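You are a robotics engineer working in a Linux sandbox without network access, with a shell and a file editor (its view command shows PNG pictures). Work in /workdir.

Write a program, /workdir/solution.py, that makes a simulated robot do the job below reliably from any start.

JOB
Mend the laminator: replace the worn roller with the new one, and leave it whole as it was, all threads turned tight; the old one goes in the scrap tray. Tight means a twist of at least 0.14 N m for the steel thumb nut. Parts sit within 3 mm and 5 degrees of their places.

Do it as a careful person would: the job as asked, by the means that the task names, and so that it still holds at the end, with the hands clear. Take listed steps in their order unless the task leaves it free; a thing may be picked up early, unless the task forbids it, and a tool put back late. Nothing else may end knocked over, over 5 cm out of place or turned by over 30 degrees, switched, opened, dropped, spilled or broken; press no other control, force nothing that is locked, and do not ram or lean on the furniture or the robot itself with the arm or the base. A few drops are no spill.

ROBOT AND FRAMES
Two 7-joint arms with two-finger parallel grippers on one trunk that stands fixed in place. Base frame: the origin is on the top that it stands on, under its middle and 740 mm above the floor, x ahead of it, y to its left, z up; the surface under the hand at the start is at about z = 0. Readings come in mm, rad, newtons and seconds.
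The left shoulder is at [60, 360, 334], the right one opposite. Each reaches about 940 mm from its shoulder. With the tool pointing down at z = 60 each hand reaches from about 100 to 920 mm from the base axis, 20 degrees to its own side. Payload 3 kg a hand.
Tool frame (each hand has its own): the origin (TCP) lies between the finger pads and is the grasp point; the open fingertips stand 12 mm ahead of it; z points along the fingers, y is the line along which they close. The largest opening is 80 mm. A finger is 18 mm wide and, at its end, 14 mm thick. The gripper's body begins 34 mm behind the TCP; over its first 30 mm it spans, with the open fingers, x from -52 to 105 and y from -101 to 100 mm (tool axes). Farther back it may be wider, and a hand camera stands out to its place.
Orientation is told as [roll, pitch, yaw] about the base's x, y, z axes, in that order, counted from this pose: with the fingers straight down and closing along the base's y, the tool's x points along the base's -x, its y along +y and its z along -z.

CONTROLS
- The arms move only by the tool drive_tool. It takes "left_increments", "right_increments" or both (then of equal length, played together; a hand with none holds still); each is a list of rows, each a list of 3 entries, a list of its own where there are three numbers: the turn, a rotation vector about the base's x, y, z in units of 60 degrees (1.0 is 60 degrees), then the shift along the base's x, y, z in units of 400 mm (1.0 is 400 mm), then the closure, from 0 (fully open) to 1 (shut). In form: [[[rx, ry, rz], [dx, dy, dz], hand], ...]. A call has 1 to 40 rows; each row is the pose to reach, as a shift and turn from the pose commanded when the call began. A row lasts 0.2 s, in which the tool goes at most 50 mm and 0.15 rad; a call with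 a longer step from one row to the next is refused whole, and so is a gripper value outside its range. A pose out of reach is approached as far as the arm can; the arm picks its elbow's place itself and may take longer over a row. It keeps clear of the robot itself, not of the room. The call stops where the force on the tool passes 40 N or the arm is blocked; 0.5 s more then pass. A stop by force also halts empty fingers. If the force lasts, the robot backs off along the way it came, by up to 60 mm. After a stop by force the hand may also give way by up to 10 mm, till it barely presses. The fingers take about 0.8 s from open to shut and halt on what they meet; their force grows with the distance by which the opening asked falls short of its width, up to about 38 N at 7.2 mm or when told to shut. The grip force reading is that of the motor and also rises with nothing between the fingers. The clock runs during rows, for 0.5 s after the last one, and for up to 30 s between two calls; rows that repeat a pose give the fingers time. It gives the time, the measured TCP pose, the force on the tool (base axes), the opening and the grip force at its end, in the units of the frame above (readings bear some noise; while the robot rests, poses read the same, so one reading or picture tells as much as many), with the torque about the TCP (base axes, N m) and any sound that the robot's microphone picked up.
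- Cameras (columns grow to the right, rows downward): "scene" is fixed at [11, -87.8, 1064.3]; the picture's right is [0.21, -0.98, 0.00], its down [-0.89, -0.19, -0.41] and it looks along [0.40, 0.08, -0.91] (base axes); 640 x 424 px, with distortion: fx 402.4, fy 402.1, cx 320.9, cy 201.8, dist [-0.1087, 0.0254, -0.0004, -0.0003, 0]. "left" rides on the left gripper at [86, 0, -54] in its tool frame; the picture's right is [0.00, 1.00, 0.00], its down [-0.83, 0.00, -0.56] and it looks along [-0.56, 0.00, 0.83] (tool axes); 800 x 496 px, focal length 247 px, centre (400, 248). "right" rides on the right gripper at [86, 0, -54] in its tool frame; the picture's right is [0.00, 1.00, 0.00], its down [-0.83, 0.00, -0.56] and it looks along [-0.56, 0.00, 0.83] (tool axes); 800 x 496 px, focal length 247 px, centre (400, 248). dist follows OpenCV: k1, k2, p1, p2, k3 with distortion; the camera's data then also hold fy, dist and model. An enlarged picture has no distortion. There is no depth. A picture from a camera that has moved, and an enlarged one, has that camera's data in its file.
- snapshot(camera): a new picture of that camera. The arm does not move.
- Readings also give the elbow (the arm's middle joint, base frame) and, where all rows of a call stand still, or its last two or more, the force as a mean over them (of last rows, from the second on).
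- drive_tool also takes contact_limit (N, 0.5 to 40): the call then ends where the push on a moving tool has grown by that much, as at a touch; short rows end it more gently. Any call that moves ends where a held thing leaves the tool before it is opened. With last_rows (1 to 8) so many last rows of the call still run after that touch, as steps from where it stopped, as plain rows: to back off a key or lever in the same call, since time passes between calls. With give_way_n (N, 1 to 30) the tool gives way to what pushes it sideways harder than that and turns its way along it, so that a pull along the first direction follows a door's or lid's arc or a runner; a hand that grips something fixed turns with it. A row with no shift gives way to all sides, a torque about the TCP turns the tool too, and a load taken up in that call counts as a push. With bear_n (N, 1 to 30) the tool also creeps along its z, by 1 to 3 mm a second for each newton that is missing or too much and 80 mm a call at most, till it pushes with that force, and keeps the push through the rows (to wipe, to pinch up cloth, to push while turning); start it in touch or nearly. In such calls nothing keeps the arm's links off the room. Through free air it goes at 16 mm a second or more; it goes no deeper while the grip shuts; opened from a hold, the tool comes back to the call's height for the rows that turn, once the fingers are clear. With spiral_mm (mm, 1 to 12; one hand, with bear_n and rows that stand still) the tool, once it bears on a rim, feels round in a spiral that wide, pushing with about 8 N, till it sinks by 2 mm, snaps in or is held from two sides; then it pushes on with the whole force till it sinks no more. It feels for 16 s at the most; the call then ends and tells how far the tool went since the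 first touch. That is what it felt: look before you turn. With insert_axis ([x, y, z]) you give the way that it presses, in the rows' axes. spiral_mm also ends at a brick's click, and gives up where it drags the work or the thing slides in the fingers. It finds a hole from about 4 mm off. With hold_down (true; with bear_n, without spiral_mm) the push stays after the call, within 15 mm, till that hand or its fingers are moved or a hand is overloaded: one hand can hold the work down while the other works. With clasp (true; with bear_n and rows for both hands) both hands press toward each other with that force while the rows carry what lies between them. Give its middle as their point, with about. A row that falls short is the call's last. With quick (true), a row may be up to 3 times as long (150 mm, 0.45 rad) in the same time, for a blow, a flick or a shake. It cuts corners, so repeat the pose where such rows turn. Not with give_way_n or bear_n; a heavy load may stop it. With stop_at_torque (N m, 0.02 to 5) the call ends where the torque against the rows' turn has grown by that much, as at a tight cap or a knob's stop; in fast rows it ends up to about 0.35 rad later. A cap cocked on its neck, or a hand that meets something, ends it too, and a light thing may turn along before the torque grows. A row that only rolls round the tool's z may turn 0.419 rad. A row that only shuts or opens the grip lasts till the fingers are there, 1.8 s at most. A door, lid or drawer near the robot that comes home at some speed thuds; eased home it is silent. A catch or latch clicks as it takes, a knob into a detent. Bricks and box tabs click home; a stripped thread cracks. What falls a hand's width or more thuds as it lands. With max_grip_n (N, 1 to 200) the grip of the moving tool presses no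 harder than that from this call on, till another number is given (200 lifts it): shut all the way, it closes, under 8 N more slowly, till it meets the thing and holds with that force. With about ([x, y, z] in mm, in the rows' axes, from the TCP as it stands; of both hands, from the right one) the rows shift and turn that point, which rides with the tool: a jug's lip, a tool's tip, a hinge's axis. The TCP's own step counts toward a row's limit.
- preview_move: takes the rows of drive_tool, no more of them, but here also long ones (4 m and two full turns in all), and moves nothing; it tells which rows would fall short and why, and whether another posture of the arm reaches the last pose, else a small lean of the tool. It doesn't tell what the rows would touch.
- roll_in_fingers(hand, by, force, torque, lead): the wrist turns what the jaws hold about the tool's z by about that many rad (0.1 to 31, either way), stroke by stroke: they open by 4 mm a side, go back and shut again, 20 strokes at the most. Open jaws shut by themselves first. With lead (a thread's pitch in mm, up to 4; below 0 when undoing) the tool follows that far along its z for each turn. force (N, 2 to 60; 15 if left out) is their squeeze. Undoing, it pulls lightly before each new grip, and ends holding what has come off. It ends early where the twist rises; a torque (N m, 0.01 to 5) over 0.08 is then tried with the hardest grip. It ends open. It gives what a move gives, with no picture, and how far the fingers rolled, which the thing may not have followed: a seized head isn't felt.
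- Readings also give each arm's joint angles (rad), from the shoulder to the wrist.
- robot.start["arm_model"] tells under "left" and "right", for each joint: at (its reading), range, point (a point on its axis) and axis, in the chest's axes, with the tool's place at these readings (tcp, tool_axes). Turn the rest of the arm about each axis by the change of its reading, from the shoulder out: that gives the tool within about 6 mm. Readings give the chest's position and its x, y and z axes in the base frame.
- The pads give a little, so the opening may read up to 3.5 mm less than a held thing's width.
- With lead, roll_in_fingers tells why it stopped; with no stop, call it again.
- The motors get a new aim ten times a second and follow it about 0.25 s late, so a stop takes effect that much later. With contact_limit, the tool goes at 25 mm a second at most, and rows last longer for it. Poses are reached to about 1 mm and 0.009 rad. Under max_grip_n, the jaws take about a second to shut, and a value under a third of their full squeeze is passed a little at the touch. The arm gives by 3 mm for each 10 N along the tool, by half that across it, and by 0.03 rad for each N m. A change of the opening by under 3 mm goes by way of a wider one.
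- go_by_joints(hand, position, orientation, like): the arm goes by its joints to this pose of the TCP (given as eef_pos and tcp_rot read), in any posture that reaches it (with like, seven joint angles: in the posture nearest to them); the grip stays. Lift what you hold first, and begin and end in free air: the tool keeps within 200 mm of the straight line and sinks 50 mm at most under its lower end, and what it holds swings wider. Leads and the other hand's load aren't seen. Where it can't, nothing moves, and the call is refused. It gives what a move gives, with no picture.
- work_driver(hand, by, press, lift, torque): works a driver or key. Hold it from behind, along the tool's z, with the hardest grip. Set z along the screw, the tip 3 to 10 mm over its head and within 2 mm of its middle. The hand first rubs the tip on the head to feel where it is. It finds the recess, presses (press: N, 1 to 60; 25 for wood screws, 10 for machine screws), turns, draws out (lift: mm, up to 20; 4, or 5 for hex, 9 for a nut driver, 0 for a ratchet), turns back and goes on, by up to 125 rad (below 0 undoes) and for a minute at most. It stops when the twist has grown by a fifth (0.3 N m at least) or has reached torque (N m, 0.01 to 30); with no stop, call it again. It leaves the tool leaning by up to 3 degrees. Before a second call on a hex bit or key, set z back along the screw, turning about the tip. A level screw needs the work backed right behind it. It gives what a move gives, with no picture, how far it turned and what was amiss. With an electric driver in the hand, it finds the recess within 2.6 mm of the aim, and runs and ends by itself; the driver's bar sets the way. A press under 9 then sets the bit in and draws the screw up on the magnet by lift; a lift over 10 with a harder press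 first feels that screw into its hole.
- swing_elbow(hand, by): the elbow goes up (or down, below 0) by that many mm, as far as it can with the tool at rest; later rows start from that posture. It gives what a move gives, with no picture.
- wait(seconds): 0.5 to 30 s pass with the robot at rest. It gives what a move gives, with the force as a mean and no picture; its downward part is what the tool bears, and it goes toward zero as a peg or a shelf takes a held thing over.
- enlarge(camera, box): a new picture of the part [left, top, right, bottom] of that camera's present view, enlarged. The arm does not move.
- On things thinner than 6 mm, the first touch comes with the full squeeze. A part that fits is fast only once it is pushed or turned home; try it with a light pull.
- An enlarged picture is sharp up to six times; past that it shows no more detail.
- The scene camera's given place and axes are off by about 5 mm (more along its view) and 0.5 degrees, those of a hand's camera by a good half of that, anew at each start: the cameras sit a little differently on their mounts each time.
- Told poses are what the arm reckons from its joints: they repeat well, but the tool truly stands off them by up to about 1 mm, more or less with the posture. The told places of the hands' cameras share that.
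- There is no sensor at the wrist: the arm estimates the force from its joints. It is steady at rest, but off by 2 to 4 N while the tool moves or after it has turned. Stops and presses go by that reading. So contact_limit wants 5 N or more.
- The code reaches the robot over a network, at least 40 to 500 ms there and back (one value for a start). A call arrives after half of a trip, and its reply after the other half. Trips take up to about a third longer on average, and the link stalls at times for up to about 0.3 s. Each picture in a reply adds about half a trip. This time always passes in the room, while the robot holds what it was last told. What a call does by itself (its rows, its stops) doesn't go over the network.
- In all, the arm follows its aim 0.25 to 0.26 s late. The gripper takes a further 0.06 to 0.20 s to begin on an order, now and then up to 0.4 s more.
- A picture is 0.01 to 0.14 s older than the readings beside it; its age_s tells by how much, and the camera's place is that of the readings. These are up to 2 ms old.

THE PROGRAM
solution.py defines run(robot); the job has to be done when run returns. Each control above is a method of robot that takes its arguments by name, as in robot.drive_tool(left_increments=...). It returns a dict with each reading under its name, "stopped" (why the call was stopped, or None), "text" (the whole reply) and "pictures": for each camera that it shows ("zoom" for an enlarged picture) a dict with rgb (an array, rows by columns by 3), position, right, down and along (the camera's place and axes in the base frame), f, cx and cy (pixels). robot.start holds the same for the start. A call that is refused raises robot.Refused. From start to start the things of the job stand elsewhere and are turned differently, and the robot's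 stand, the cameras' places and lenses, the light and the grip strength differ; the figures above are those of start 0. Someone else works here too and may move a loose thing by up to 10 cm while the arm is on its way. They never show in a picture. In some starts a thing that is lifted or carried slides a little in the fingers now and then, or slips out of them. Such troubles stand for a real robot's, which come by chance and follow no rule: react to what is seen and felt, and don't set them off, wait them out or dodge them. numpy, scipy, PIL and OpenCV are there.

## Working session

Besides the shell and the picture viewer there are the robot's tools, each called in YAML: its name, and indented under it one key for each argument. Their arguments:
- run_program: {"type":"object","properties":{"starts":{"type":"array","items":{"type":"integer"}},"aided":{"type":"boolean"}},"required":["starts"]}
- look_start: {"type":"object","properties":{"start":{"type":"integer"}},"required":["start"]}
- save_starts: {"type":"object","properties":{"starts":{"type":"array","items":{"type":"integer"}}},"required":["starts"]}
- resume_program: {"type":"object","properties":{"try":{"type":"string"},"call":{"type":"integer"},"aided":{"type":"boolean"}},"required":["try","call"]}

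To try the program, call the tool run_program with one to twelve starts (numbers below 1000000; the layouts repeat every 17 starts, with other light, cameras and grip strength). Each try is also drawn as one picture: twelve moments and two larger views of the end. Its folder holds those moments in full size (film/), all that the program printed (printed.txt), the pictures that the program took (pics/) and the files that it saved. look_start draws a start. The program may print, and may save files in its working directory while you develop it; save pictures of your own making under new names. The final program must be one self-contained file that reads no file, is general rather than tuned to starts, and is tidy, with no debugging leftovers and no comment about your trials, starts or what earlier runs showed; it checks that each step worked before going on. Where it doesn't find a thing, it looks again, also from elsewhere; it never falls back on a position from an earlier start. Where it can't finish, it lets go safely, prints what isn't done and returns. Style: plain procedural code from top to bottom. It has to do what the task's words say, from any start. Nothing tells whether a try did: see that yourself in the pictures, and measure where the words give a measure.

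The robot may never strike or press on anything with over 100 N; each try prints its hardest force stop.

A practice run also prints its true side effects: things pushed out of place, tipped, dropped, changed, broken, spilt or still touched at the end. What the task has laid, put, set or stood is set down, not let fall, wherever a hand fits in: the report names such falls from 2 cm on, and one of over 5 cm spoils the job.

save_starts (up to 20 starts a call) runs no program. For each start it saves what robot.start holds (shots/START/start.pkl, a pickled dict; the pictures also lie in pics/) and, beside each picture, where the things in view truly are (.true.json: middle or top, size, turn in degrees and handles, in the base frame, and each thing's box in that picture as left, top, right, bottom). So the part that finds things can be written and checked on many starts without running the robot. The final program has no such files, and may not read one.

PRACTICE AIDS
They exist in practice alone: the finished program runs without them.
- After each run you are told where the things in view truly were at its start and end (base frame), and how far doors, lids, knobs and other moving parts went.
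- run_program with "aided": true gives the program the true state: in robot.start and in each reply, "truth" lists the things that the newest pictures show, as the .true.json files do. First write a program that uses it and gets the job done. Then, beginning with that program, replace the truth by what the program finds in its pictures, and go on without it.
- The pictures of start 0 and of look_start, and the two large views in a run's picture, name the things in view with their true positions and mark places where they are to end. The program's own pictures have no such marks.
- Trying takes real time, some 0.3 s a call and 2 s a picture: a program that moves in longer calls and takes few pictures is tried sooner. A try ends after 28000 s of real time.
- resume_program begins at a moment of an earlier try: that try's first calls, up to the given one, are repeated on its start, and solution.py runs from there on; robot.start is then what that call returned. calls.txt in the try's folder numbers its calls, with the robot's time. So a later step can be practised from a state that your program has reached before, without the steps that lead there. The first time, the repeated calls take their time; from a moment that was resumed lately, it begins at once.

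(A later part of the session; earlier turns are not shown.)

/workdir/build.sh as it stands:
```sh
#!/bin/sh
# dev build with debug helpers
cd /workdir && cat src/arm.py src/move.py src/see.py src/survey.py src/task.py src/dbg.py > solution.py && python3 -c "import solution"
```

```bash
cd /workdir && sed -n 1,420p src/task.py
```

```text
# ---------------------------------------------------------------- grips and places

def seat_pose(hand, thing):
    frame = S[hand]['frame']
    return frame['p'] + frame['R'] @ thing['seat'], frame['R']


def hover_over(p):
    return np.array([p[0], p[1], p[2] + 72 if p[2] < 40 else 174])


def cramp(thing, p, R):
    """A cost for fingers, or the hand's body, coming near other things on the way down to a pose on the bench."""
    cost = 15 * sum(norm(p - q) < 10 and abs(R[:, 1] @ across) > 0.96 for q, across in S['blocked'])
    if p[2] > 60:
        return cost
    middles = np.linspace(p, hover_over(p), 5)[:, None] + HAND_BALLS[:-2, :3] @ R.T
    tips = p + np.outer([-1, 1], R[:, 1]) * (thing['kind']['opening'] / 2 + 7)
    body, fingers = room_gap(middles), np.inf
    for other in [dict(S['frame'], p=S['frame']['p'] - 94 * UP)] + [other for other in lying() if other is not thing]:
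        top = other['p'][2] + other['kind']['size'][2] / 2
        body = np.minimum(body, np.hypot(gap_to(other, middles).clip(0), (middles[..., 2] - top).clip(0)))
        if top > p[2] - 16:
            gaps = gap_to(other, tips)
            fingers = min(fingers, (np.abs(gaps) if other['kind'] is TRAY else gaps).min())
    body = (body - HAND_BALLS[:-2, 3]).min()
    return np.inf if body < 2 else cost + 0.5 * max(0, 12 - body) + min(40, 0.4 * max(0, 18 - fingers) ** 2)


def grip_pose(p, R, grip):
    shift, height, lean, tilt = grip
    return p + R @ turn([tilt, 0, 0]) @ [-shift, 0, height], R @ tool_axes(0, lean, tilt)


def grip_goals(thing, p, R, any_grip):
    """Goals over a thing lying at this pose from which it can be gripped, and for each its turn and its grip."""
    kind, goals, used = thing['kind'], [], []
    for grip in [kind['grip']] + any_grip * kind['other_grips']:
        oddness = np.abs(np.subtract(grip, kind['grip'])) @ [0.08, 0, 8, 0] + 10 * ('quarters' in kind and grip != kind['grip'])
        turns = kind['turns'] if grip == kind['grip'] else max(2, kind['turns'])
        for yaw in 2 * np.pi * np.arange(turns) / turns:
            tcp, axes = grip_pose(p, R @ rot_z(yaw), grip)
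            cost = oddness + 14 * abs(axes[2, 1]) + cramp(thing, tcp, axes)
            if cost < (55 if any_grip else 25):
                goals.append((hover_over(tcp), axes, tcp, cost))
                used.append((yaw, grip))
    return goals, used


def plain_cost(hand, thing, poses):
    return least_cost(hand, [goal for p, R in poses for goal in grip_goals(thing, p, R, False)[0]])


def free_poses(thing, start, hands):
    """Some poses for the thing on bare bench, near start and in easy reach of these hands."""
    half = max(thing['kind']['size']) / 2 - 15
    free = S['bare'] & S['bench'] & (MAP_X > 90) & (S['heights'] == 0)
    for other in [S['frame']] + [other for other in lying() if other is not thing]:
        free &= gap_to(other, MAP) > 0
    space = CELL * ndimage.distance_transform_edt(free)
    reach = [norm((MAP - S[hand]['shoulder'])[..., :2]) for hand in hands]
    base = norm((MAP - start)[..., :2]) / 100 + sum((np.maximum(0, np.abs(r - 490) - 110) / 35) ** 2 for r in reach)
    yaws = np.arange(12 // thing['kind']['turns']) * np.pi / 6
    costs = []
    for yaw in yaws:
        line = MAP + np.linspace(-half, half, 5)[:, None, None, None] * rot_z(yaw)[:, 0]
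        gap = ndimage.map_coordinates(space, np.moveaxis(line - MAP[0, 0], -1, 0)[:2] / CELL, order=1).min(0)
        costs.append(np.where(gap > 45, base + (np.maximum(0, 100 - gap) / 20) ** 2, np.inf))
    costs, poses = np.array(costs), []
    while len(poses) < 4 + len(yaws) and np.isfinite(costs.min()):
        k, i, j = np.unravel_index(costs.argmin(), costs.shape)
        poses.append((MAP[i, j] + thing['kind']['size'][2] / 2 * UP, rot_z(yaws[k])))
        costs[k, norm(MAP - MAP[i, j]) < 70] = np.inf
    return poses


def tray_poses():
    p, R = S['tray']['p'] * [1, 1, 0] + 23 * UP, S['tray']['R']
    return [(p + R @ [x, y, 16 * abs(roll)], R @ turn([roll, 0, 0]))
            for y, roll in ((0, 0), (12, 0), (-12, 0), (10, -0.25), (-10, 0.25)) for x in (-15, 15)]


# ---------------------------------------------------------------- taking and putting

def move_to(robot, hand, p, R=None, **options):
    """Glide to a pose, and make sure of having arrived."""
    reply = glide(robot, hand, p, R, **options)
    if 'left the tool' in (reply['stopped'] or '') or norm(S[hand]['p'] - p) > 3.5:
        raise Trouble('the %s hand fell short: %s' % (hand, reply['stopped']))


def holding(hand, thing):
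    return S[hand]['closure'] == 1 and abs(S[hand]['width'] - thing['kind']['width']) < 3


def take_up(hand, thing, p, R):
    """Note that the hand holds the thing, which is at this pose."""
    arm, (length, _, height) = S[hand], thing['kind']['size']
    offset, axes = (p - arm['p']) @ arm['R'], arm['R'].T @ R
    line = offset + np.linspace(-1, 1, 5)[:, None] * (length / 2 - 15) * axes[:, 0]
    arm.update(holds=thing, offset=offset, axes=axes, load=np.c_[line, np.full(5, 9 + height / 2)])
    thing.update(seated=False, p=p, R=level(R))


def look_in_hand(robot, hand):
    """See how the held thing sits in the fingers now; tells whether that worked."""
    arm = S[hand]
    thing, view = arm['holds'], look(robot, hand, past_load=False)
    if arm['width'] < 8:
        raise Trouble('the %s has left the fingers' % thing['name'])
    small = 'quarters' in thing['kind']
    for angles in [[0]] if small else [[0], [-0.08, 0.08, -0.17, 0.17]]:
        guesses = [(arm['p'] + arm['R'] @ rot_y(a) @ arm['offset'] - sunk * UP, arm['R'] @ rot_y(a) @ arm['axes'])
                   for sunk in ((0, 3, 6, 9, -3) if small else (0, 6)) for a in angles]
        p, R, support = best_fit(view, thing['kind']['parts'], guesses, *((PLUMB, 1) if small else (LOOSE, 6)))
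        log('in hand', thing['name'], 'support %.2f' % support, p, 'moved', (p - arm['p']) @ arm['R'] - arm['offset'], np.degrees(turn_of(arm['R'].T @ R @ arm['axes'].T)), truth_of(thing['name']))  # DEBUG
        if support > 0.7 and holding(hand, thing):
            take_up(hand, thing, p, R)
            return True
    return False


def centre_on_stud(robot, hand, nut):
    """Set the open fingers upright round a nut on its stud; gives the nut's height over its seat."""
    p, R = seat_pose(hand, nut)
    seen, _, support = best_fit(look(robot, hand), NUT['parts'], [(p + z * UP, R) for z in (0, 3, 6, 9)], PLUMB, 0.5)
    log('on stud', 'support %.2f' % support, seen - p, S[hand]['p'] - p, truth_of('nut'))  # DEBUG
    if support < 0.65:
        nut['seated'] = False
        raise Trouble('the %s is not on its stud' % nut['name'])
    nut['p'] = np.r_[p[:2], seen[2]]
    S[hand]['closure'] = 1 - NUT['opening'] / 80
    glide(robot, hand, *grip_pose(nut['p'], level(-S[hand]['R']), NUT['grip']))
    return seen[2] - p[2]


def roll(robot, hand, way, **options):
    """Turn a nut on its stud, down (way 1) or up (-1); gives the reason for stopping early."""
    reply = note(robot.roll_in_fingers(hand=hand, by=31 * way, force=20, lead=1.25 * way, **options))
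    log('roll', hand, S[hand]['p'], S[hand]['width'], reply.get('fingers rolled'), reply['stopped'], reply['clock'])  # DEBUG
    return reply['stopped'] or ''


def unscrew(robot, hand, nut):
    """Turn a nut up till it comes off, or is seen to stand at the end of the thread."""
    centre_on_stud(robot, hand, nut)
    for call in range(6):
        if 'come off' in roll(robot, hand, -1) or (centre_on_stud(robot, hand, nut) > 6.8 and call > 1):
            return
    raise Trouble('the %s does not follow the turning' % nut['name'])


def come_to_grip(robot, hand, thing, any_grip):
    """Bring the open fingers down round a thing, watching that it stays where it is; gives the grip."""
    if thing['seated']:
        thing['p'], thing['R'] = seat_pose(hand, thing)
    for _ in range(5):
        before = dict(thing)
        goals, used = grip_goals(thing, thing['p'], thing['R'], any_grip)
        yaw, grip = used[travel(robot, hand, goals)]
        if not thing['seated'] and not spot(robot, [look(robot, hand)], thing, 130):
            raise Trouble('the %s is not where it was' % thing['name'])
        if thing['kind']['turns'] > 2 and thing['R'][:, 2] @ before['R'][:, 2] > 0.98:
            thing['R'] = before['R']
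        if thing['kind'] is before['kind'] and stayed(thing, before):
            break
    else:
        raise Trouble('the %s does not lie still' % thing['name'])
    p, R = grip_pose(thing['p'], thing['R'] @ rot_z(yaw), grip)
    S[hand]['closure'] = 1 - thing['kind']['opening'] / 80
    move_to(robot, hand, hover_over(p), R)
    glide(robot, hand, p, R, step=10, contact_limit=12)
    if norm(S[hand]['p'] - p) > 3.5:
        S['blocked'] += [] if thing['seated'] else [(p, R[:, 1])]
        raise Trouble('the fingers did not get down round the %s' % thing['name'])
    if not thing['seated']:
        slack = LEVEL if lies_level(thing) else LOOSE
        seen, _, support = fit(look(robot, hand), thing['kind']['parts'], thing['p'], thing['R'], slack, 6)
        log('at grip', thing['name'], 'support %.2f' % support, seen, seen - thing['p'], truth_of(thing['name']))  # DEBUG
        if support < 0.45 or norm(seen - thing['p']) > 5:
            raise Trouble('the %s is not between the fingers' % thing['name'])
    return grip


def stayed(thing, before):
    return norm(thing['p'] - before['p']) < 10 and thing['R'][:, 0] @ before['R'][:, 0] > 0.995


def pick_up(robot, hand, thing, any_grip):
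    """Take a thing and lift it; tells whether that was with its plain grip."""
    arm = S[hand]
    grip = come_to_grip(robot, hand, thing, any_grip)
    offset = (thing['p'] - arm['p']) @ arm['R'] * [1, 0, 1]
    axes = tool_axes(0, *grip[2:]).T if thing['kind']['turns'] > 2 else arm['R'].T @ thing['R']
    if thing['kind'] is NUT and thing['seated']:
        unscrew(robot, hand, thing)
    jaws(robot, hand, 0, max_grip_n=200)
    if not holding(hand, thing):
        raise Trouble('the fingers did not get the %s' % thing['name'])
    top = hover_over(arm['p'])
    move_to(robot, hand, arm['p'] + 8 * UP, step=4, contact_limit=15)
    take_up(hand, thing, arm['p'] + arm['R'] @ offset, arm['R'] @ axes)
    chaos(robot, hand, 'lift')  # DEBUG
    move_to(robot, hand, top, step=8)
    chaos(robot, hand, 'top')  # DEBUG
    return grip == thing['kind']['grip']


def tool_for(hand, p, R):
    """The tool's pose that gives the held thing this pose."""
    axes = R @ S[hand]['axes'].T
    return p - axes @ S[hand]['offset'], axes


def carry_over(robot, hand, poses, reversing=0):
    """Carry the held thing over one of these poses, turned any way that looks the same; gives the pose chosen."""
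    thing = S[hand]['holds']
    turns = thing['kind']['turns']
    poses = [(p, R @ rot_z(2 * np.pi * k / turns), 0.3 * rank + reversing * k)
             for rank, (p, R) in enumerate(poses) for k in range(turns)]
    tools = [tool_for(hand, p, R) for p, R, _ in poses]
    goals = [(hover_over(p), R, p, cramp(thing, p, R) + pose[2]) for (p, R), pose in zip(tools, poses)]
    chosen = poses[travel(robot, hand, goals)][:2]
    chaos(robot, hand, 'over')  # DEBUG
    return chosen


def release(robot, hand, p, R):
    """Open the fingers round a thing that now rests at this pose."""
    thing = S[hand]['holds']
    thing.update(p=p, R=level(R))
    S[hand]['holds'] = None
    jaws(robot, hand, thing['kind']['opening'])


def rise(robot, hand):
    p = S[hand]['p']
    glide(robot, hand, np.maximum(p, hover_over(p)), step=15)
    if S[hand]['holds'] is None:
        jaws(robot, hand, 80)


def lay_down(robot, hand, p, R):
    """Set the held thing down from over this pose, and see that it lies there."""
    thing = S[hand]['holds']
    seen = look_in_hand(robot, hand)
    tcp, axes = tool_for(hand, p, R)
    move_to(robot, hand, hover_over(tcp), axes)
    glide(robot, hand, tcp - 0.5 * UP, axes, step=8, contact_limit=8)
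    if S[hand]['width'] < 8 or norm(S[hand]['p'] - tcp) > (8 if seen else 20):
        raise Trouble('the %s was not brought down' % thing['name'])
    release(robot, hand, p, R)
    rise(robot, hand)
    if not spot(robot, [look(robot, hand)], thing, 130):
        raise Trouble('the %s is not where it was set down' % thing['name'])


def put_on_bench(robot, hand, taker):
    """Lay the held thing on bare bench, where the taker can get it with its plain grip."""
    thing = S[hand]['holds']
    poses = free_poses(thing, S[hand]['p'], {hand, taker})
    p, R = carry_over(robot, hand, [pose for pose in poses if plain_cost(taker, thing, [pose]) < 12] or poses)
    try:
        lay_down(robot, hand, p, R)
    except Trouble:
        S['bare'] &= norm((MAP - p)[..., :2]) > 30
        raise


def on_bench(thing):
    """Whether the thing lies the right way up on the bench itself."""
    return (not thing['seated'] and lies_level(thing) and not thing['kind'].get('quarters')
            and gap_to(S['tray'], thing['p']) > 0 and gap_to(S['frame'], thing['p']) > 0)


def put_in_tray(robot, hand):
    thing, tray = S[hand]['holds'], S['tray']
    for _ in range(4):
        before = dict(tray)
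        p, R = carry_over(robot, hand, tray_poses())
        if not spot(robot, [look(robot, hand)], tray, 150):
            raise Trouble('the tray is not where it was')
        if stayed(tray, before):
            break
    else:
        raise Trouble('the tray does not stand still')
    lay_down(robot, hand, p, R)
    if not in_tray(thing):
        raise Trouble('the %s is not inside the tray' % thing['name'])


def in_tray(thing):
    ends = thing['p'] + np.outer([-75, 75], thing['R'][:, 0])
    return not thing['seated'] and gap_to(S['tray'], ends).max() < -10 and ends[:, 2].max() < 38


def put_in_seat(robot, hand):
    """Feel the held thing down into its seat in the laminator, and let go of it there."""
    arm, thing = S[hand], S[hand]['holds']
    kind, (p, R) = thing['kind'], seat_pose(hand, thing)
    p, R = carry_over(robot, hand, [(p + 7.5 * (kind is NUT) * UP, R)], 6 * (kind is BAR))
    for spiral in (5, 7, 9):
        if not look_in_hand(robot, hand):
            raise Trouble('the %s sits askew in the fingers' % thing['name'])
        tcp, axes = tool_for(hand, p, R)
        move_to(robot, hand, hover_over(tcp), axes)
        move_to(robot, hand, tcp + kind['entry'] * UP, axes, step=10, contact_limit=12)
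        reply = note(robot.drive_tool(**{hand + '_increments': [[[0, 0, 0], [0, 0, 0], 1]] * 5},
                                      bear_n=kind['press'], spiral_mm=spiral, insert_axis=[0, 0, -1]))
        log('feel', thing['name'], arm['p'] - tcp, arm['force'], arm['width'], [v for k, v in reply.items() if 'spiral' in k or 'felt' in k], reply['stopped'], reply['clock'])  # DEBUG
        if holding(hand, thing) and -5.5 < arm['p'][2] - tcp[2] < 2.5:
            release(robot, hand, arm['p'] + arm['R'] @ arm['offset'], R)
            thing['seated'] = True
            return
        move_to(robot, hand, hover_over(arm['p']), step=8)
    raise Trouble('the %s does not go into its seat' % thing['name'])


def screw_down(robot, hand, nut):
    """Turn a nut that rests on its stud down and tight, and measure the twist that it stands."""
    arm = S[hand]
    for _ in range(6):
        if centre_on_stud(robot, hand, nut) < 9.5 and 'torque asked' in roll(robot, hand, 1, torque=0.25):
            break
    else:
        raise Trouble('the %s does not get tight' % nut['name'])
    jaws(robot, hand, 0, max_grip_n=200)
    resting = note(robot.wait(seconds=0.5))[hand + '_wrist_torque'][2]
    for _ in range(3):
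        glide(robot, hand, R=rot_z(-0.05) @ arm['R'])
        twist = note(robot.wait(seconds=0.5))[hand + '_wrist_torque'][2] - resting
        log('twist', resting, twist, arm['p'])  # DEBUG
        if twist > 0.3:
            break
    jaws(robot, hand, NUT['opening'])
    if twist < 0.2:
        raise Trouble('the %s stands a twist of only %.2f N m' % (nut['name'], twist))


def seen_seated(robot, hand, thing):
    """Look down on the thing's seat, and tell whether it is in there."""
    p, R = seat_pose(hand, thing)
    seen, axes, support = fit(look(robot, hand), thing['kind']['parts'], p, R, *((PLUMB, 1) if thing['kind'] is NUT else (LOOSE, 4)))
    log('seated?', thing['name'], 'support %.2f' % support, seen - p, np.degrees(turn_of(R.T @ axes)), truth_of(thing['name']))  # DEBUG
    return support > 0.5 and norm(seen - p) < 4.5 and (thing['kind'] is NUT or axes[:, 0] @ R[:, 0] > 0.997)


# ---------------------------------------------------------------- the job

def choose_hands(thing, target):
    """The hand to take the thing, the hand that reaches its target best, and whether it must be laid down between."""
    here, there = {}, {}
    for hand in HANDS:
        pose = seat_pose(hand, thing) if thing['seated'] else (thing['p'], thing['R'])
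        goals = [] if target == 'bench' else tray_poses() if target == 'tray' else [seat_pose(hand, thing)]
        upright = dict(thing, kind=NUT) if 'quarters' in thing['kind'] else thing
        here[hand] = S[hand]['mishaps'] + plain_cost(hand, thing, [pose])
        there[hand] = S[hand]['mishaps'] + plain_cost(hand, upright, goals) if goals else 0
    hand, taker = min(HANDS, key=lambda h: here[h] + there[h]), min(HANDS, key=there.get)
    log('STEP', thing['name'], target, A(*here.values()), A(*there.values()), hand)  # DEBUG
    relay = here[hand] > 25 + S[hand]['mishaps'] or there[hand] > there[taker] + 12 or not (thing['seated'] or on_bench(thing))
    if relay and not thing['seated']:
        goals = grip_goals(thing, thing['p'], thing['R'], True)[0]
        hand = min(HANDS, key=lambda h: S[h]['mishaps'] + least_cost(h, goals))
    elif relay:
        hand = min(HANDS, key=here.get)
    return hand, hand if target == 'bench' else taker, relay


def attempt(robot, thing, target):
    """One go at bringing a thing to the 'bench', the 'tray' or its 'seat'; tells whether it is there now."""
    if S['tray']['p'] is None:
        find(robot, S['tray'])
    find(robot, thing)
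    if (target == 'bench' and on_bench(thing)) or (target == 'tray' and in_tray(thing)):
        return True
    hand, taker, relay = choose_hands(thing, target)
    S[hand]['mishaps'] += 3
    plain = pick_up(robot, hand, thing, relay and not thing['seated'])
    quarters = thing['kind'].get('quarters')
    if quarters and plain:
        thing['kind'] = NUTS[quarters - 1]
        S[hand]['axes'] = S[hand]['axes'] @ rot_y(-1.5)
    if relay or quarters or target == 'bench':
        put_on_bench(robot, hand, taker)
    elif target == 'tray':
        put_in_tray(robot, hand)
    else:
        put_in_seat(robot, hand)
        if thing['kind'] is NUT:
            screw_down(robot, hand, thing)
        rise(robot, hand)
        if not seen_seated(robot, hand, thing):
            thing['seated'] = thing['kind'] is NUT
            raise Trouble('the %s does not sit in its place' % thing['name'])
    S[hand]['mishaps'] -= 3
    return on_bench(thing) if target == 'bench' else in_tray(thing) if target == 'tray' else thing['seated']


def let_go(robot, hand):
    """Lower the held thing straight down till it rests, and open the fingers."""
    arm = S[hand]
    glide(robot, hand, arm['p'] * [1, 1, 0] + 12 * UP, step=10, contact_limit=8)
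    release(robot, hand, arm['p'] + arm['R'] @ arm['offset'], arm['R'] @ arm['axes'])
    rise(robot, hand)


def clear_hands(robot):
    """Set down what a hand still holds, and park both."""
    note(robot.wait(seconds=0.5))
    for hand in HANDS:
        arm = S[hand]
        for tries_left in (4, 3, 2, 1, 0):
            if arm['holds'] is not None and arm['width'] < 8:
                arm['holds']['p'] = arm['p'] * [1, 1, 0] + arm['holds']['kind']['size'][2] / 2 * UP
                arm['holds'] = None
            if arm['holds'] is not None and tries_left < 2:
                let_go(robot, hand)
```

```bash
cd /workdir && sed -n '421,$p' src/task.py; cat src/dbg.py; cat tl.py
```

```text
            if arm['holds'] is None and arm['closure'] == 1:
                jaws(robot, hand, arm['width'] + 18)
            if arm['p'][2] < hover_over(arm['p'])[2] - 5 and (arm['closure'] or clearance(hand, arm['q'][None])[0] < 4):
                rise(robot, hand)
            try:
                if arm['holds'] is not None:
                    put_on_bench(robot, hand, hand)
                if arm['closure']:
                    jaws(robot, hand, 80)
                park(robot, hand)
                break
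            except Trouble as trouble:
                print('While clearing the hands:', trouble)


def bring(robot, thing, target):
    """Go on trying till the thing is at its target, with both hands parked."""
    S['blocked'], troubles = [], 0
    for hand in HANDS:
        S[hand]['mishaps'] = 0
    for _ in range(20):
        dump(robot, thing, target)  # DEBUG
        try:
            done = attempt(robot, thing, target)
        except Trouble as trouble:
            print('Trying again:', trouble)
            log('TROUBLE', trouble, truth_now(robot))  # DEBUG
            done, troubles = False, troubles + 1
        clear_hands(robot)
        if done:
            return
        if troubles > 8:
            break
    raise Trouble('the %s could not be brought to the %s' % (thing['name'], target))


def new_thing(name, kind, seat=None, seated=False):
    return dict(name=name, kind=kind, seat=seat, seated=seated, p=None, R=np.eye(3))


def run(robot):
    robot = spy(robot)  # DEBUG
    read_arms(robot.start)
    S['tray'] = new_thing('tray', TRAY)
    new, worn = new_thing('new roller', ROLLER, -26 * UP), new_thing('worn roller', WORN, -26 * UP, True)
    bar = new_thing('bar', BAR, 0 * UP, True)
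    nuts = [new_thing(name, NUT, top - 8.5 * UP, True) for name, top in zip(('first nut', 'second nut'), NUT_TOPS)]
    S['things'] = [S['tray'], new, worn, bar] + nuts
    steps = [(nuts[0], 'bench'), (nuts[1], 'bench'), (bar, 'bench'), (worn, 'tray'),
             (new, 'seat'), (bar, 'seat'), (nuts[0], 'seat'), (nuts[1], 'seat'), (worn, 'tray')]
    try:
        survey(robot)
        for hand in HANDS:
            calibrate(robot, hand)
        while steps:
            bring(robot, *steps[0])
            steps.pop(0)
        print('Done.')
    except Trouble as trouble:
        print('Stopped: %s. Not done: %s.' % (trouble, ', '.join('%s to the %s' % (t['name'], to) for t, to in steps)))
        clear_hands(robot)
np.set_printoptions(suppress=True, precision=2, linewidth=200)
def log(*a):
    with open('log.txt', 'a') as f: print(*a, file=f)
def short(r, skip='left_'):
    return '; '.join(l for l in r['text'].split('\n') if not l.startswith((skip, 'chest'))).replace('left_','').replace('right_','')
def tr(robot, names=('nut',), cam='scene'):
    out = []
    for t in robot.snapshot(camera=cam).get('truth', []):
        if any(n in t['name'] for n in names): print('   T', t['name'], t.get('centre'), t['yaw'], t.get('tilt'), t.get('foot_top_z')); out.append(t)
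    return out
def proj(c, P):
    d = np.asarray(P, float) - c['position']
    z = d @ c['along']
    return np.stack([c['cx'] + c['f'] * (d @ c['right']) / z, c['cy'] + c['f'] * (d @ c['down']) / z], -1)
def shot(robot, h, *zz):
    c = robot.snapshot(camera=h)['pictures'][h]
    for P, rad in zz:
        u = proj(c, P); r = rad * c['f'] / np.linalg.norm(np.array(P) - c['position'])
        box = [int(max(0, u[0] - r)), int(max(0, u[1] - r * .62)), int(min(c['rgb'].shape[1], u[0] + r)), int(min(c['rgb'].shape[0], u[1] + r * .62))]
        try: robot.enlarge(camera=h, box=box)
        except robot.Refused as e: print(e)
A = lambda *a: np.array(a, float)
rad = np.radians
def resume(robot):
    r = robot.wait(seconds=0.5); r['arm_model'] = M
    read_arms(r)
def true_room(L):
    mid = A(*L['pressure bar'][0]) * [1, 1, 0]
    def box(c, yaw, hx, hy):
        d = (MAP - A(*c) * [1, 1, 0]) @ rot_z(rad(yaw))
        return (np.abs(d[..., 0]) < hx) & (np.abs(d[..., 1]) < hy), d
    H = np.zeros(MAP_X.shape)
    H[box(*L['scrap'], 118, 63)[0]] = 36
    H[box(mid, 90, 118, 40)[0]] = 90
    H[box(mid, 90, 116, 16)[0]] = 125
    m, d = box(*L['leaflet'], 214, 100)
    H[m] = np.minimum(270, 2.5 * (d[..., 1] + 100))[m]
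    H[MAP_Y > mid[1] + 650] = 300
    H[(MAP_Y < mid[1] - 650) | (MAP_X > mid[0] + 464)] = 900
    set_room(H)
    return mid
ROLLER_LOAD = np.array([[x, 0, 3, 26.] for x in (-62, -30, 30, 62)])

TRUTH = {}
def fmt(t): return '%s %s y%s t%s z%s' % (t['name'][:6], [round(a) for a in t.get('centre', t.get('top'))], t['yaw'], t.get('tilt'), t.get('foot_top_z'))
def truth_of(name):
    key = 'nut' if 'nut' in name else {'tray': 'scrap', 'new roller': 'roller', 'bar': 'pressure'}.get(name, name)
    return '|T ' + '; '.join(fmt(t) for t in TRUTH.get('last', []) if (key in t['name'] if key == 'nut' else t['name'].startswith(key)))
def truth_now(robot):
    return '|T ' + '; '.join(fmt(t) for t in robot.snapshot(camera='scene').get('truth', []) if 'leaf' not in t['name']) if 'last' in TRUTH else ''
class spy:
    def __init__(self, robot): self.r, self.n = robot, 0
    def __getattr__(self, k):
        f = getattr(self.r, k)
        if k in ('start', 'Refused'): return f
        def g(**a):
            try: r = f(**a)
            except self.r.Refused as e:
                self.why = str(e); self.n += 1; raise
            self.n += 1
            if k == 'enlarge': log('pic', self.n, 'zoom', 'w', None, a['camera'])
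            if k == 'snapshot':
                if 'truth' in r: TRUTH['last'] = r['truth']
                log('pic', self.n, a['camera'], 'w', r.get(a['camera'] + '_width'))
            for kk, v in r.items():
                if 'sound' in kk and v: log('SOUND', self.n, v)
            return r
        return g

KINDS = dict(NUT=NUT, RIM=NUTS[1], HEAD=NUTS[2], BAR=BAR, ROLLER=ROLLER, WORN=WORN, TRAY=TRAY, MACHINE=MACHINE)
import pickle as _pk, io as _io, zlib as _zl, base64 as _b64
class _P(_pk.Pickler):
    def persistent_id(self, o): return next((k for k, v in KINDS.items() if v is o), None)
class _U(_pk.Unpickler):
    def persistent_load(self, k): return KINDS[k]
def dump(robot, thing, target):
    b = _io.BytesIO(); _P(b).dump({k: v for k, v in S.items() if k != 'room'})
    open('state_%03d.bin' % robot.n, 'wb').write(_zl.compress(b.getvalue()))
    log('BRING', robot.n, thing['name'], target); CHAOS['step'] = (thing['name'], target)
def undump(blob):
    S.update(_U(_io.BytesIO(_zl.decompress(blob))).load()); set_room(S['heights'])

CHAOS = dict(p=0.0, done=set(), rng=None)
def chaos(robot, hand, stage):
    arm = S[hand]
    if not CHAOS['p'] or arm['holds'] is None: return
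    if CHAOS['rng'] is None: CHAOS['rng'] = np.random.default_rng(int(robot.start['pictures']['scene']['rgb'].sum()))
    rng = CHAOS['rng']
    if CHAOS.get('step') in CHAOS['done'] or rng.random() > CHAOS['p'] * dict(lift=0.2, top=0.5, over=0.8)[stage]: return
    CHAOS['done'].add(CHAOS.get('step'))
    a = rng.uniform(0, 2 * np.pi)
    d = A(0, 0, rng.uniform(20, 45)) if stage == 'lift' else A(np.cos(a), np.sin(a), 0) * rng.uniform(10, 90)
    spin = 0 if stage == 'lift' else rng.uniform(-0.4, 0.4)
    w = 1 - (arm['width'] + 12) / 80
    rows = [[[0, 0, spin * k / 6], (d * k / 6 / 400).tolist(), 1 if k < 2 else w] for k in range(1, 7)]
    note(robot.drive_tool(**{hand + '_increments': rows}))
    note(robot.wait(seconds=1))
    glide(robot, hand, arm['p'] + 15 * UP)
    jaws(robot, hand, 0)
    log('CHAOS', stage, arm['holds']['name'], arm['p'], arm['width'])
    raise Trouble('CHAOS %s %s' % (stage, arm['holds']['name']))
import json,glob,pickle,time,sys,os
for f in ('arm','move','see','survey','task','dbg'):
    if os.path.exists(f'src/{f}.py'): exec(open(f'src/{f}.py').read())
from lay import LAY
def load(f):
    c=json.load(open(f[:-4]+'.json')); c={k:(np.array(v) if isinstance(v,list) else v) for k,v in c.items()}
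    c['rgb']=cv2.imread(f)[...,::-1].copy(); return c
def sample(c,P):
    u=proj(c,P).astype(np.float32)
    return cv2.remap(c['rgb'],u[...,0],u[...,1],cv2.INTER_LINEAR)
def survey_pics(d):
    return [load(sorted(glob.glob(f'{d}/pics/*_{h}.png'))[1]) for h in HANDS]
def start_of(d): return int(d.split('start')[-1])
def setup(d):
    read_arms(pickle.load(open(f'shots/{start_of(d)%17}/start.pkl','rb')))
    vs=[]
    for h,c in zip(HANDS,survey_pics(d)):
        S[h]['bench_tones']=np.zeros(3,np.float32); v=view_of(c,h)
        near=MAP[(MAP_X[:,0]>150)&(MAP_X[:,0]<450)][:,np.abs(MAP_Y[0])<450]
        S[h]['bench_tones']=np.median(tones_at(v,project(v,near)[0]),(0,1)).astype(np.float32)
        vs.append(view_of(c,h))
    return vs
def draw(c,v,parts,p,R,im=None):
    im=c['rgb'][...,::-1].copy() if im is None else im
    for k,t in parts:
        for u in outline(v,k,p,R)[1]: cv2.circle(im,tuple(int(round(a*16)) for a in u),14,(0,255,0),-1,cv2.LINE_AA,4)
    return im
def yaw_err(R,y): return (np.degrees(heading(R[:,0]))-y+90)%180-90

CAM_AX=np.array([[0,1,0],[-0.8277,0,-0.5612],[-0.5612,0,0.8277]]).T
def view_of(c,h,w=80):
    R=np.array([c['right'],c['down'],c['along']]).T@np.linalg.inv(CAM_AX)
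    S[h].update(R=R,p=c['position']-R@[86,0,-54],width=w)
    return as_view(c,h)
def show(c,v,things=(),sc=1):
    im=c['rgb'][...,::-1].copy()
    cs,_=cv2.findContours(v['open'],cv2.RETR_LIST,cv2.CHAIN_APPROX_NONE); cv2.drawContours(im,cs,-1,(0,0,255),1)
    im=cv2.resize(im,None,fx=sc,fy=sc,interpolation=cv2.INTER_CUBIC)
    for parts,p,R in things:
        for u in visible_outlines(v,parts,p,R)[1]: cv2.circle(im,tuple(int(round(((a+.5)*sc-.5)*16)) for a in u),14,(0,255,0),-1,cv2.LINE_AA,4)
    return im
import re
def events(d,*keys):
    """(picture file, hand, width, log line) for log lines that start with one of keys"""
    out=[]; last=None
    files=sorted(f for f in glob.glob(d+'/pics/*.png') if not os.path.basename(f).startswith('000'))
    n=-1
    for l in open(d+'/log.txt'):
        if l.startswith('pic '):
            n+=1; a=l.split(); last=(files[n],a[2],float(a[4]) if a[4]!='None' else 80)
            assert a[2] in files[n]
        elif l.startswith(keys): out.append(last+(l.strip(),))
    return out
def nums(s): return np.array([float(x) for x in re.findall(r'-?\d+\.?\d*(?:e-?\d+)?',s)])
def restore(d):
    read_arms(pickle.load(open(f'shots/{start_of(d)%17}/start.pkl','rb')))
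    L=[l for l in open(d+'/log.txt') if l.startswith('MOUNT')]
    if L:
        for l in L:
            h,v=l.split(None,2)[1:]; v=json.loads(v); S[h].update(mount=A(*v[0]),bench_tones=np.array(v[1],np.float32),frame=dict(kind=MACHINE,p=A(*v[2]),R=np.array(v[3])))
        return
    cache=d+'/cal.pkl'
    if not os.path.exists(cache):
        vs=setup(d); P=A(*LAY[start_of(d)%17]['pressure bar'][0]); S['frame']=dict(kind=MACHINE,p=P,R=rot_z(-np.pi/2)); o={}
        for h in HANDS:
            views=[view_of(load(f),h) for f in sorted(glob.glob(f'{d}/pics/*_{h}.png'))[3:7]]
            m,fr,n=fit_mount(views,np.array([nut_pixels(v) for v in views])); o[h]=dict(mount=m,frame=dict(p=fr['p'],R=fr['R']),bench_tones=S[h]['bench_tones'])
        pickle.dump(o,open(cache,'wb'))
    for h,v in pickle.load(open(cache,'rb')).items(): S[h].update(v)
def log(*a): pass
def state(d,n):
    S.clear(); undump(open(f'{d}/state_{n:03d}.bin','rb').read())
def thing(name): return next(t for t in S['things'] if t['name'].startswith(name))
```

```bash
cd /workdir && ./build.sh; tail -3 solution.py | cut -c1-100; for s in 0 4 9; do echo == $s; grep -n "TROUBLE\|^STEP\|^BRING" runs/027_start$s/log.txt | cut -c1-120 | tail -22; done
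```

```text
    jaws(robot, hand, 0)
    log('CHAOS', stage, arm['holds']['name'], arm['p'], arm['width'])
    raise Trouble('CHAOS %s %s' % (stage, arm['holds']['name']))
== 0
187:STEP first nut bench [3.48 5.04] [0. 0.] left
220:BRING 166 first nut bench
232:STEP first nut bench [5.56 4.84] [0. 0.] right
248:TROUBLE the fingers did not get down round the first nut |T roller [291, -353, 19] y-47.0 t0 z[0.0, 38.0]; pressu [3
256:BRING 188 first nut bench
268:STEP first nut bench [20.56 22.81] [0. 0.] left
287:TROUBLE the left arm found no clear way |T roller [291, -353, 19] y-47.0 t0 z[0.0, 38.0]; pressu [319, -80, 101] y-9
291:BRING 208 first nut bench
304:STEP first nut bench [inf inf] [0. 0.] left
306:TROUBLE the left arm found no clear way |T roller [291, -353, 19] y-47.0 t0 z[0.0, 38.0]; pressu [319, -80, 101] y-9
307:BRING 214 first nut bench
324:STEP first nut bench [inf inf] [0. 0.] left
326:TROUBLE the left arm found no clear way |T roller [291, -353, 19] y-47.0 t0 z[0.0, 38.0]; pressu [319, -80, 101] y-9
327:BRING 221 first nut bench
348:STEP first nut bench [inf inf] [0. 0.] left
350:TROUBLE the left arm found no clear way |T roller [291, -353, 19] y-47.0 t0 z[0.0, 38.0]; pressu [319, -80, 101] y-9
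351:BRING 229 first nut bench
364:STEP first nut bench [inf inf] [0. 0.] left
366:TROUBLE the left arm found no clear way |T roller [291, -353, 19] y-47.0 t0 z[0.0, 38.0]; pressu [319, -80, 101] y-9
367:BRING 235 first nut bench
380:STEP first nut bench [inf inf] [0. 0.] left
382:TROUBLE the left arm found no clear way |T roller [291, -353, 19] y-47.0 t0 z[0.0, 38.0]; pressu [319, -80, 101] y-9
== 4
136:STEP first nut bench [4.02 3.76] [0. 0.] right
153:TROUBLE the right arm found no clear way |T roller [113, -184, 19] y-59.0 t0 z[0.0, 38.0]; pressu [269, -180, 101] y
164:BRING 134 first nut bench
172:STEP first nut bench [3.98 6.75] [0. 0.] left
205:BRING 164 first nut bench
226:STEP first nut bench [inf inf] [0. 0.] left
228:TROUBLE the left arm found no clear way |T roller [113, -184, 19] y-59.0 t0 z[0.0, 38.0]; pressu [269, -180, 101] y-
229:BRING 172 first nut bench
245:STEP first nut bench [inf inf] [0. 0.] left
247:TROUBLE the left arm found no clear way |T roller [113, -184, 19] y-59.0 t0 z[0.0, 38.0]; pressu [269, -180, 101] y-
248:BRING 179 first nut bench
265:STEP first nut bench [inf inf] [0. 0.] left
267:TROUBLE the left arm found no clear way |T roller [113, -184, 19] y-59.0 t0 z[0.0, 38.0]; pressu [269, -180, 101] y-
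268:BRING 186 first nut bench
284:STEP first nut bench [inf inf] [0. 0.] left
286:TROUBLE the left arm found no clear way |T roller [113, -184, 19] y-59.0 t0 z[0.0, 38.0]; pressu [269, -180, 101] y-
287:BRING 193 first nut bench
304:STEP first nut bench [inf inf] [0. 0.] left
306:TROUBLE the left arm found no clear way |T roller [113, -184, 19] y-59.0 t0 z[0.0, 38.0]; pressu [269, -180, 101] y-
307:BRING 200 first nut bench
324:STEP first nut bench [inf inf] [0. 0.] left
326:TROUBLE the left arm found no clear way |T roller [113, -184, 19] y-59.0 t0 z[0.0, 38.0]; pressu [269, -180, 101] y-
== 9
124:TROUBLE CHAOS top first nut |T roller [228, -471, 19] y140.0 t0 z[0.0, 38.0]; pressu [319, -230, 101] y-90.0 t0 z[94
130:BRING 106 first nut bench
142:STEP first nut bench [6.29 6.2 ] [0. 0.] right
154:TROUBLE the fingers did not get down round the first nut |T roller [228, -471, 19] y140.0 t0 z[0.0, 38.0]; pressu [3
161:BRING 126 first nut bench
169:STEP first nut bench [ 9.49 12.85] [0. 0.] left
180:TROUBLE the fingers did not get down round the first nut |T roller [228, -471, 19] y140.0 t0 z[0.0, 38.0]; pressu [3
188:BRING 145 first nut bench
196:STEP first nut bench [12.11 11.13] [0. 0.] right
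213:TROUBLE the right arm found no clear way |T roller [228, -471, 19] y140.0 t0 z[0.0, 38.0]; pressu [319, -231, 101] y
224:BRING 172 first nut bench
232:STEP first nut bench [11.46 11.94] [0. 0.] left
242:TROUBLE the fingers did not get down round the first nut |T roller [228, -471, 19] y140.0 t0 z[0.0, 38.0]; pressu [3
248:BRING 188 first nut bench
256:STEP first nut bench [26.02 26.2 ] [0. 0.] left
267:TROUBLE the fingers did not get down round the first nut |T roller [228, -471, 19] y140.0 t0 z[0.0, 38.0]; pressu [3
275:BRING 207 first nut bench
283:STEP first nut bench [19.09 17.22] [0. 0.] right
300:TROUBLE the right arm found no clear way |T roller [228, -471, 19] y140.0 t0 z[0.0, 38.0]; pressu [319, -231, 101] y
313:BRING 236 first nut bench
321:STEP first nut bench [32.56 32.4 ] [0. 0.] right
332:TROUBLE the fingers did not get down round the first nut |T 
```

```bash
cd /workdir && for s in 0 1 7 9 11; do echo == $s; grep -B2 "TROUBLE the fingers did not get down" runs/027_start$s/log.txt | grep -v "^pic\|^--" | cut -c1-260 | head -6; done; cat t24.py
```

```text
== 0
glide right [441.75 172.61  17.5 ] -> [442.3 174.1  29.1] F [-0.6  1.1  1.4] w 48.0 [ 1.48  0.87 -0.5   2.05  0.04 -0.19  0.68] {'contact_limit': 12} stopped in row 8 (right hand): the arm was blocked; the commanded pose is now the measured one [] 482.4
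TROUBLE the fingers did not get down round the first nut |T roller [291, -353, 19] y-47.0 t0 z[0.0, 38.0]; pressu [319, -80, 101] y-90.0 t0 z[94.0, 108.0]; steel  [449, 176, 15] y-60.0 t90 z[-3.0, 33.0]; steel  [319, -178, 117] y-90.0 t0 z[108.0, 125.0]; worn 
== 1
glide left [285.12  75.95  60.8 ] -> [285.1  76.3  73.3] F [ 2.8 -2.   1.1] w 50.0 [ 1.07  0.19 -0.04  2.63 -0.69  0.72 -0.45] {'contact_limit': 12} stopped in row 12 (left hand): the force on the tool changed by as much as was asked; the commanded pose now li
TROUBLE the fingers did not get down round the worn roller |T roller [152, 13, 19] y87.0 t0 z[0.0, 38.0]; pressu [425, -263, 7] y0.0 t0 z[0.0, 14.0]; steel  [386, -153, 9] y-53.0 t0 z[0.0, 17.0]; steel  [280, -154, 9] y117.0 t0 z[0.0, 17.0]; worn r [277, 61, 5
== 7
glide left [263.04 -21.06  67.12] -> [261.9 -21.3  71. ] F [0.6 1.2 1.2] w 47.3 [ 0.97  0.24  0.14  2.7   0.23  0.03 -0.47] {'contact_limit': 12} stopped in row 11 (left hand): the force on the tool changed by as much as was asked; the commanded pose now lies 
TROUBLE the fingers did not get down round the bar |T roller [434, -286, 19] y51.0 t0 z[0.0, 38.0]; pressu [264, -27, 58] y-77.0 t27 z[0.0, 116.0]; steel  [160, 134, 9] y-105.0 t0 z[0.0, 17.0]; steel  [183, -8, 9] y-104.0 t0 z[0.0, 17.0]; worn r [319, -30, 75]
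glide right [269.53 -52.48  82.52] -> [269.6 -52.4 101.9] F [ 1.7 -2.   0. ] w 47.7 [ 0.54  0.17  0.53  2.55 -0.51  0.89 -0.3 ] {'contact_limit': 12} stopped in row 9 (right hand): the force on the tool changed by as much as was asked; the commanded pose now l
TROUBLE the fingers did not get down round the bar |T roller [434, -286, 19] y51.0 t0 z[0.0, 38.0]; pressu [264, -27, 58] y-77.0 t27 z[0.0, 116.0]; steel  [160, 134, 9] y-105.0 t0 z[0.0, 17.0]; steel  [183, -8, 9] y-104.0 t0 z[0.0, 17.0]; worn r [319, -30, 75]
glide left [276.12 -81.62  99.23] -> [276.6 -81.7 104.3] F [0.3 1.3 1.5] w 47.7 [ 0.78  0.25  0.3   2.53 -0.14  0.21 -0.16] {'contact_limit': 12} stopped in row 8 (left hand): the force on the tool changed by as much as was asked; the commanded pose now lies o
TROUBLE the fingers did not get down round the bar |T roller [434, -286, 19] y51.0 t0 z[0.0, 38.0]; pressu [264, -27, 58] y-77.0 t27 z[0.0, 116.0]; steel  [160, 134, 9] y-105.0 t0 z[0.0, 17.0]; steel  [183, -8, 9] y-104.0 t0 z[0.0, 17.0]; worn r [319, -30, 75]
== 9
glide right [ 499.99 -181.53   17.  ] -> [ 500.2 -181.1   59.3] F [ 1.  -1.1 -0.1] w 48.1 [ 1.49  0.7  -0.84  2.64  0.22 -0.26  0.98] {'contact_limit': 12} stopped in row 5 (right hand): the arm was blocked (forearm on something outside); the commanded pose is
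TROUBLE the fingers did not get down round the first nut |T roller [228, -471, 19] y140.0 t0 z[0.0, 38.0]; pressu [319, -230, 101] y-90.0 t0 z[94.0, 108.0]; steel  [503, -183, 9] y-172.0 t180 z[0.0, 17.0]; steel  [319, -328, 117] y-90.0 t0 z[108.0, 125.0]; wor
glide left [ 501.22 -180.2    17.  ] -> [ 502.6 -181.8   30.7] F [ 1.3  0.8 -1. ] w 47.7 [ 0.9   0.86 -0.03  1.91 -0.04 -0.24  0.06] {'contact_limit': 12} stopped in row 8 (left hand): the arm was blocked (forearm on something outside); the commanded pose is n
TROUBLE the fingers did not get down round the first nut |T roller [228, -471, 19] y140.0 t0 z[0.0, 38.0]; pressu [319, -231, 101] y-90.0 t0 z[94.0, 108.0]; steel  [503, -183, 9] y-172.0 t180 z[0.0, 17.0]; steel  [319, -328, 117] y-90.0 t0 z[108.0, 125.0]; wor
glide left [ 500.28 -182.52   17.  ] -> [ 501.1 -185.8   31.4] F [-2.1 -0.5  0.3] w 47.7 [ 1.54  1.05 -0.67  1.6  -0.05  0.62  1.65] {'contact_limit': 12} stopped in row 8 (left hand): the arm was blocked (forearm on something outside); the commanded pose is n
TROUBLE the fingers did not get down round the first nut |T roller [228, -471, 19] y140.0 t0 z[0.0, 38.0]; pressu [319, -231, 101] y-90.0 t0 z[94.0, 108.0]; steel  [503, -181, 9] y-174.0 t180 z[0.0, 17.0]; steel  [319, -328, 117] y-90.0 t0 z[108.0, 125.0]; wor
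== 11
glide left [183.38 -35.32  25.91] -> [184.1 -34.9  36.6] F [ 1.  -1.1  2.7] w 50.2 [ 1.38  0.35 -0.07  2.52 -0.57  0.48  0.57] {'contact_limit': 12} stopped in row 8 (left hand): the force on the tool changed by as much as was asked; the commanded pose now lie
TROUBLE the fingers did not get down round the new roller |T roller [195, -17, 19] y108.0 t0 z[0.0, 38.0]; pressu [440, 249, 7] y-90.0 t0 z[0.0, 14.0]; steel  [430, 40, 9] y-43.0 t0 z[0.0, 17.0]; steel  [441, -64, 9] y-15.0 t0 z[0.0, 17.0]; worn r [239, 161, 2
from tl import *
def log(*a): print('   ',*[str(x)[:90] for x in a])
class Fake:
    def __init__(s,cs): s.cs=cs
    def enlarge(s,camera,box):
        c=s.cs[camera]; k=800/(box[2]-box[0])
        M=np.array([[k,0,-k*box[0]],[0,k,-k*box[1]]])
        return dict(pictures=dict(zoom=dict(c,rgb=cv2.warpAffine(c['rgb'],M,(800,496),flags=cv2.INTER_CUBIC),f=c['f']*k,cx=(c['cx']-box[0])*k,cy=(c['cy']-box[1])*k)))
d='runs/025_start34'
E=[l.strip() for l in open(d+'/log.txt') if l.startswith(('BRING',))]; print(E)
for n,name in ((int(E[3].split()[1]),'bar'),(int(E[4].split()[1]),'bar'),(int(E[2].split()[1]),'first')):
    state(d,n); S['blocked']=[]
    for t in S['things']:
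        if t['p'] is None: t['p']=S['frame']['p']+S['frame']['R']@t['seat']
    ev=[e for e in events(d,'pic ','BRING %d'%n)]
    files=sorted(f for f in glob.glob(d+'/pics/*.png') if not os.path.basename(f).startswith('000'))
    i=files.index(ev[0][0]); cs={h:load(f) for h,f in zip(HANDS,files[i+1:i+3])}
    vs=[view_of(cs[h],h) for h in HANDS]
    t=thing(name); t['p'][2]=t['kind']['size'][2]/2; t0=time.time()
    print(name, spot(Fake(cs),vs,t),t['p'],time.time()-t0)
    for h in HANDS: S[h]['mishaps']=0
    t0=time.time(); print(choose_hands(t,'seat'),time.time()-t0)
for q in (1,2):
    t['kind']=NUTS[q]; t['p'][2]=NUTS[q]['size'][2]/2
    t0=time.time(); print(choose_hands(t,'seat'),time.time()-t0, [round(g[3],1) for g in grip_goals(t,t['p'],t['R'],False)[0]])
    P=free_poses(t,t['p'],{'left'}); print(len(P),[round(plain_cost('left',t,[x]),1) for x in P])
```

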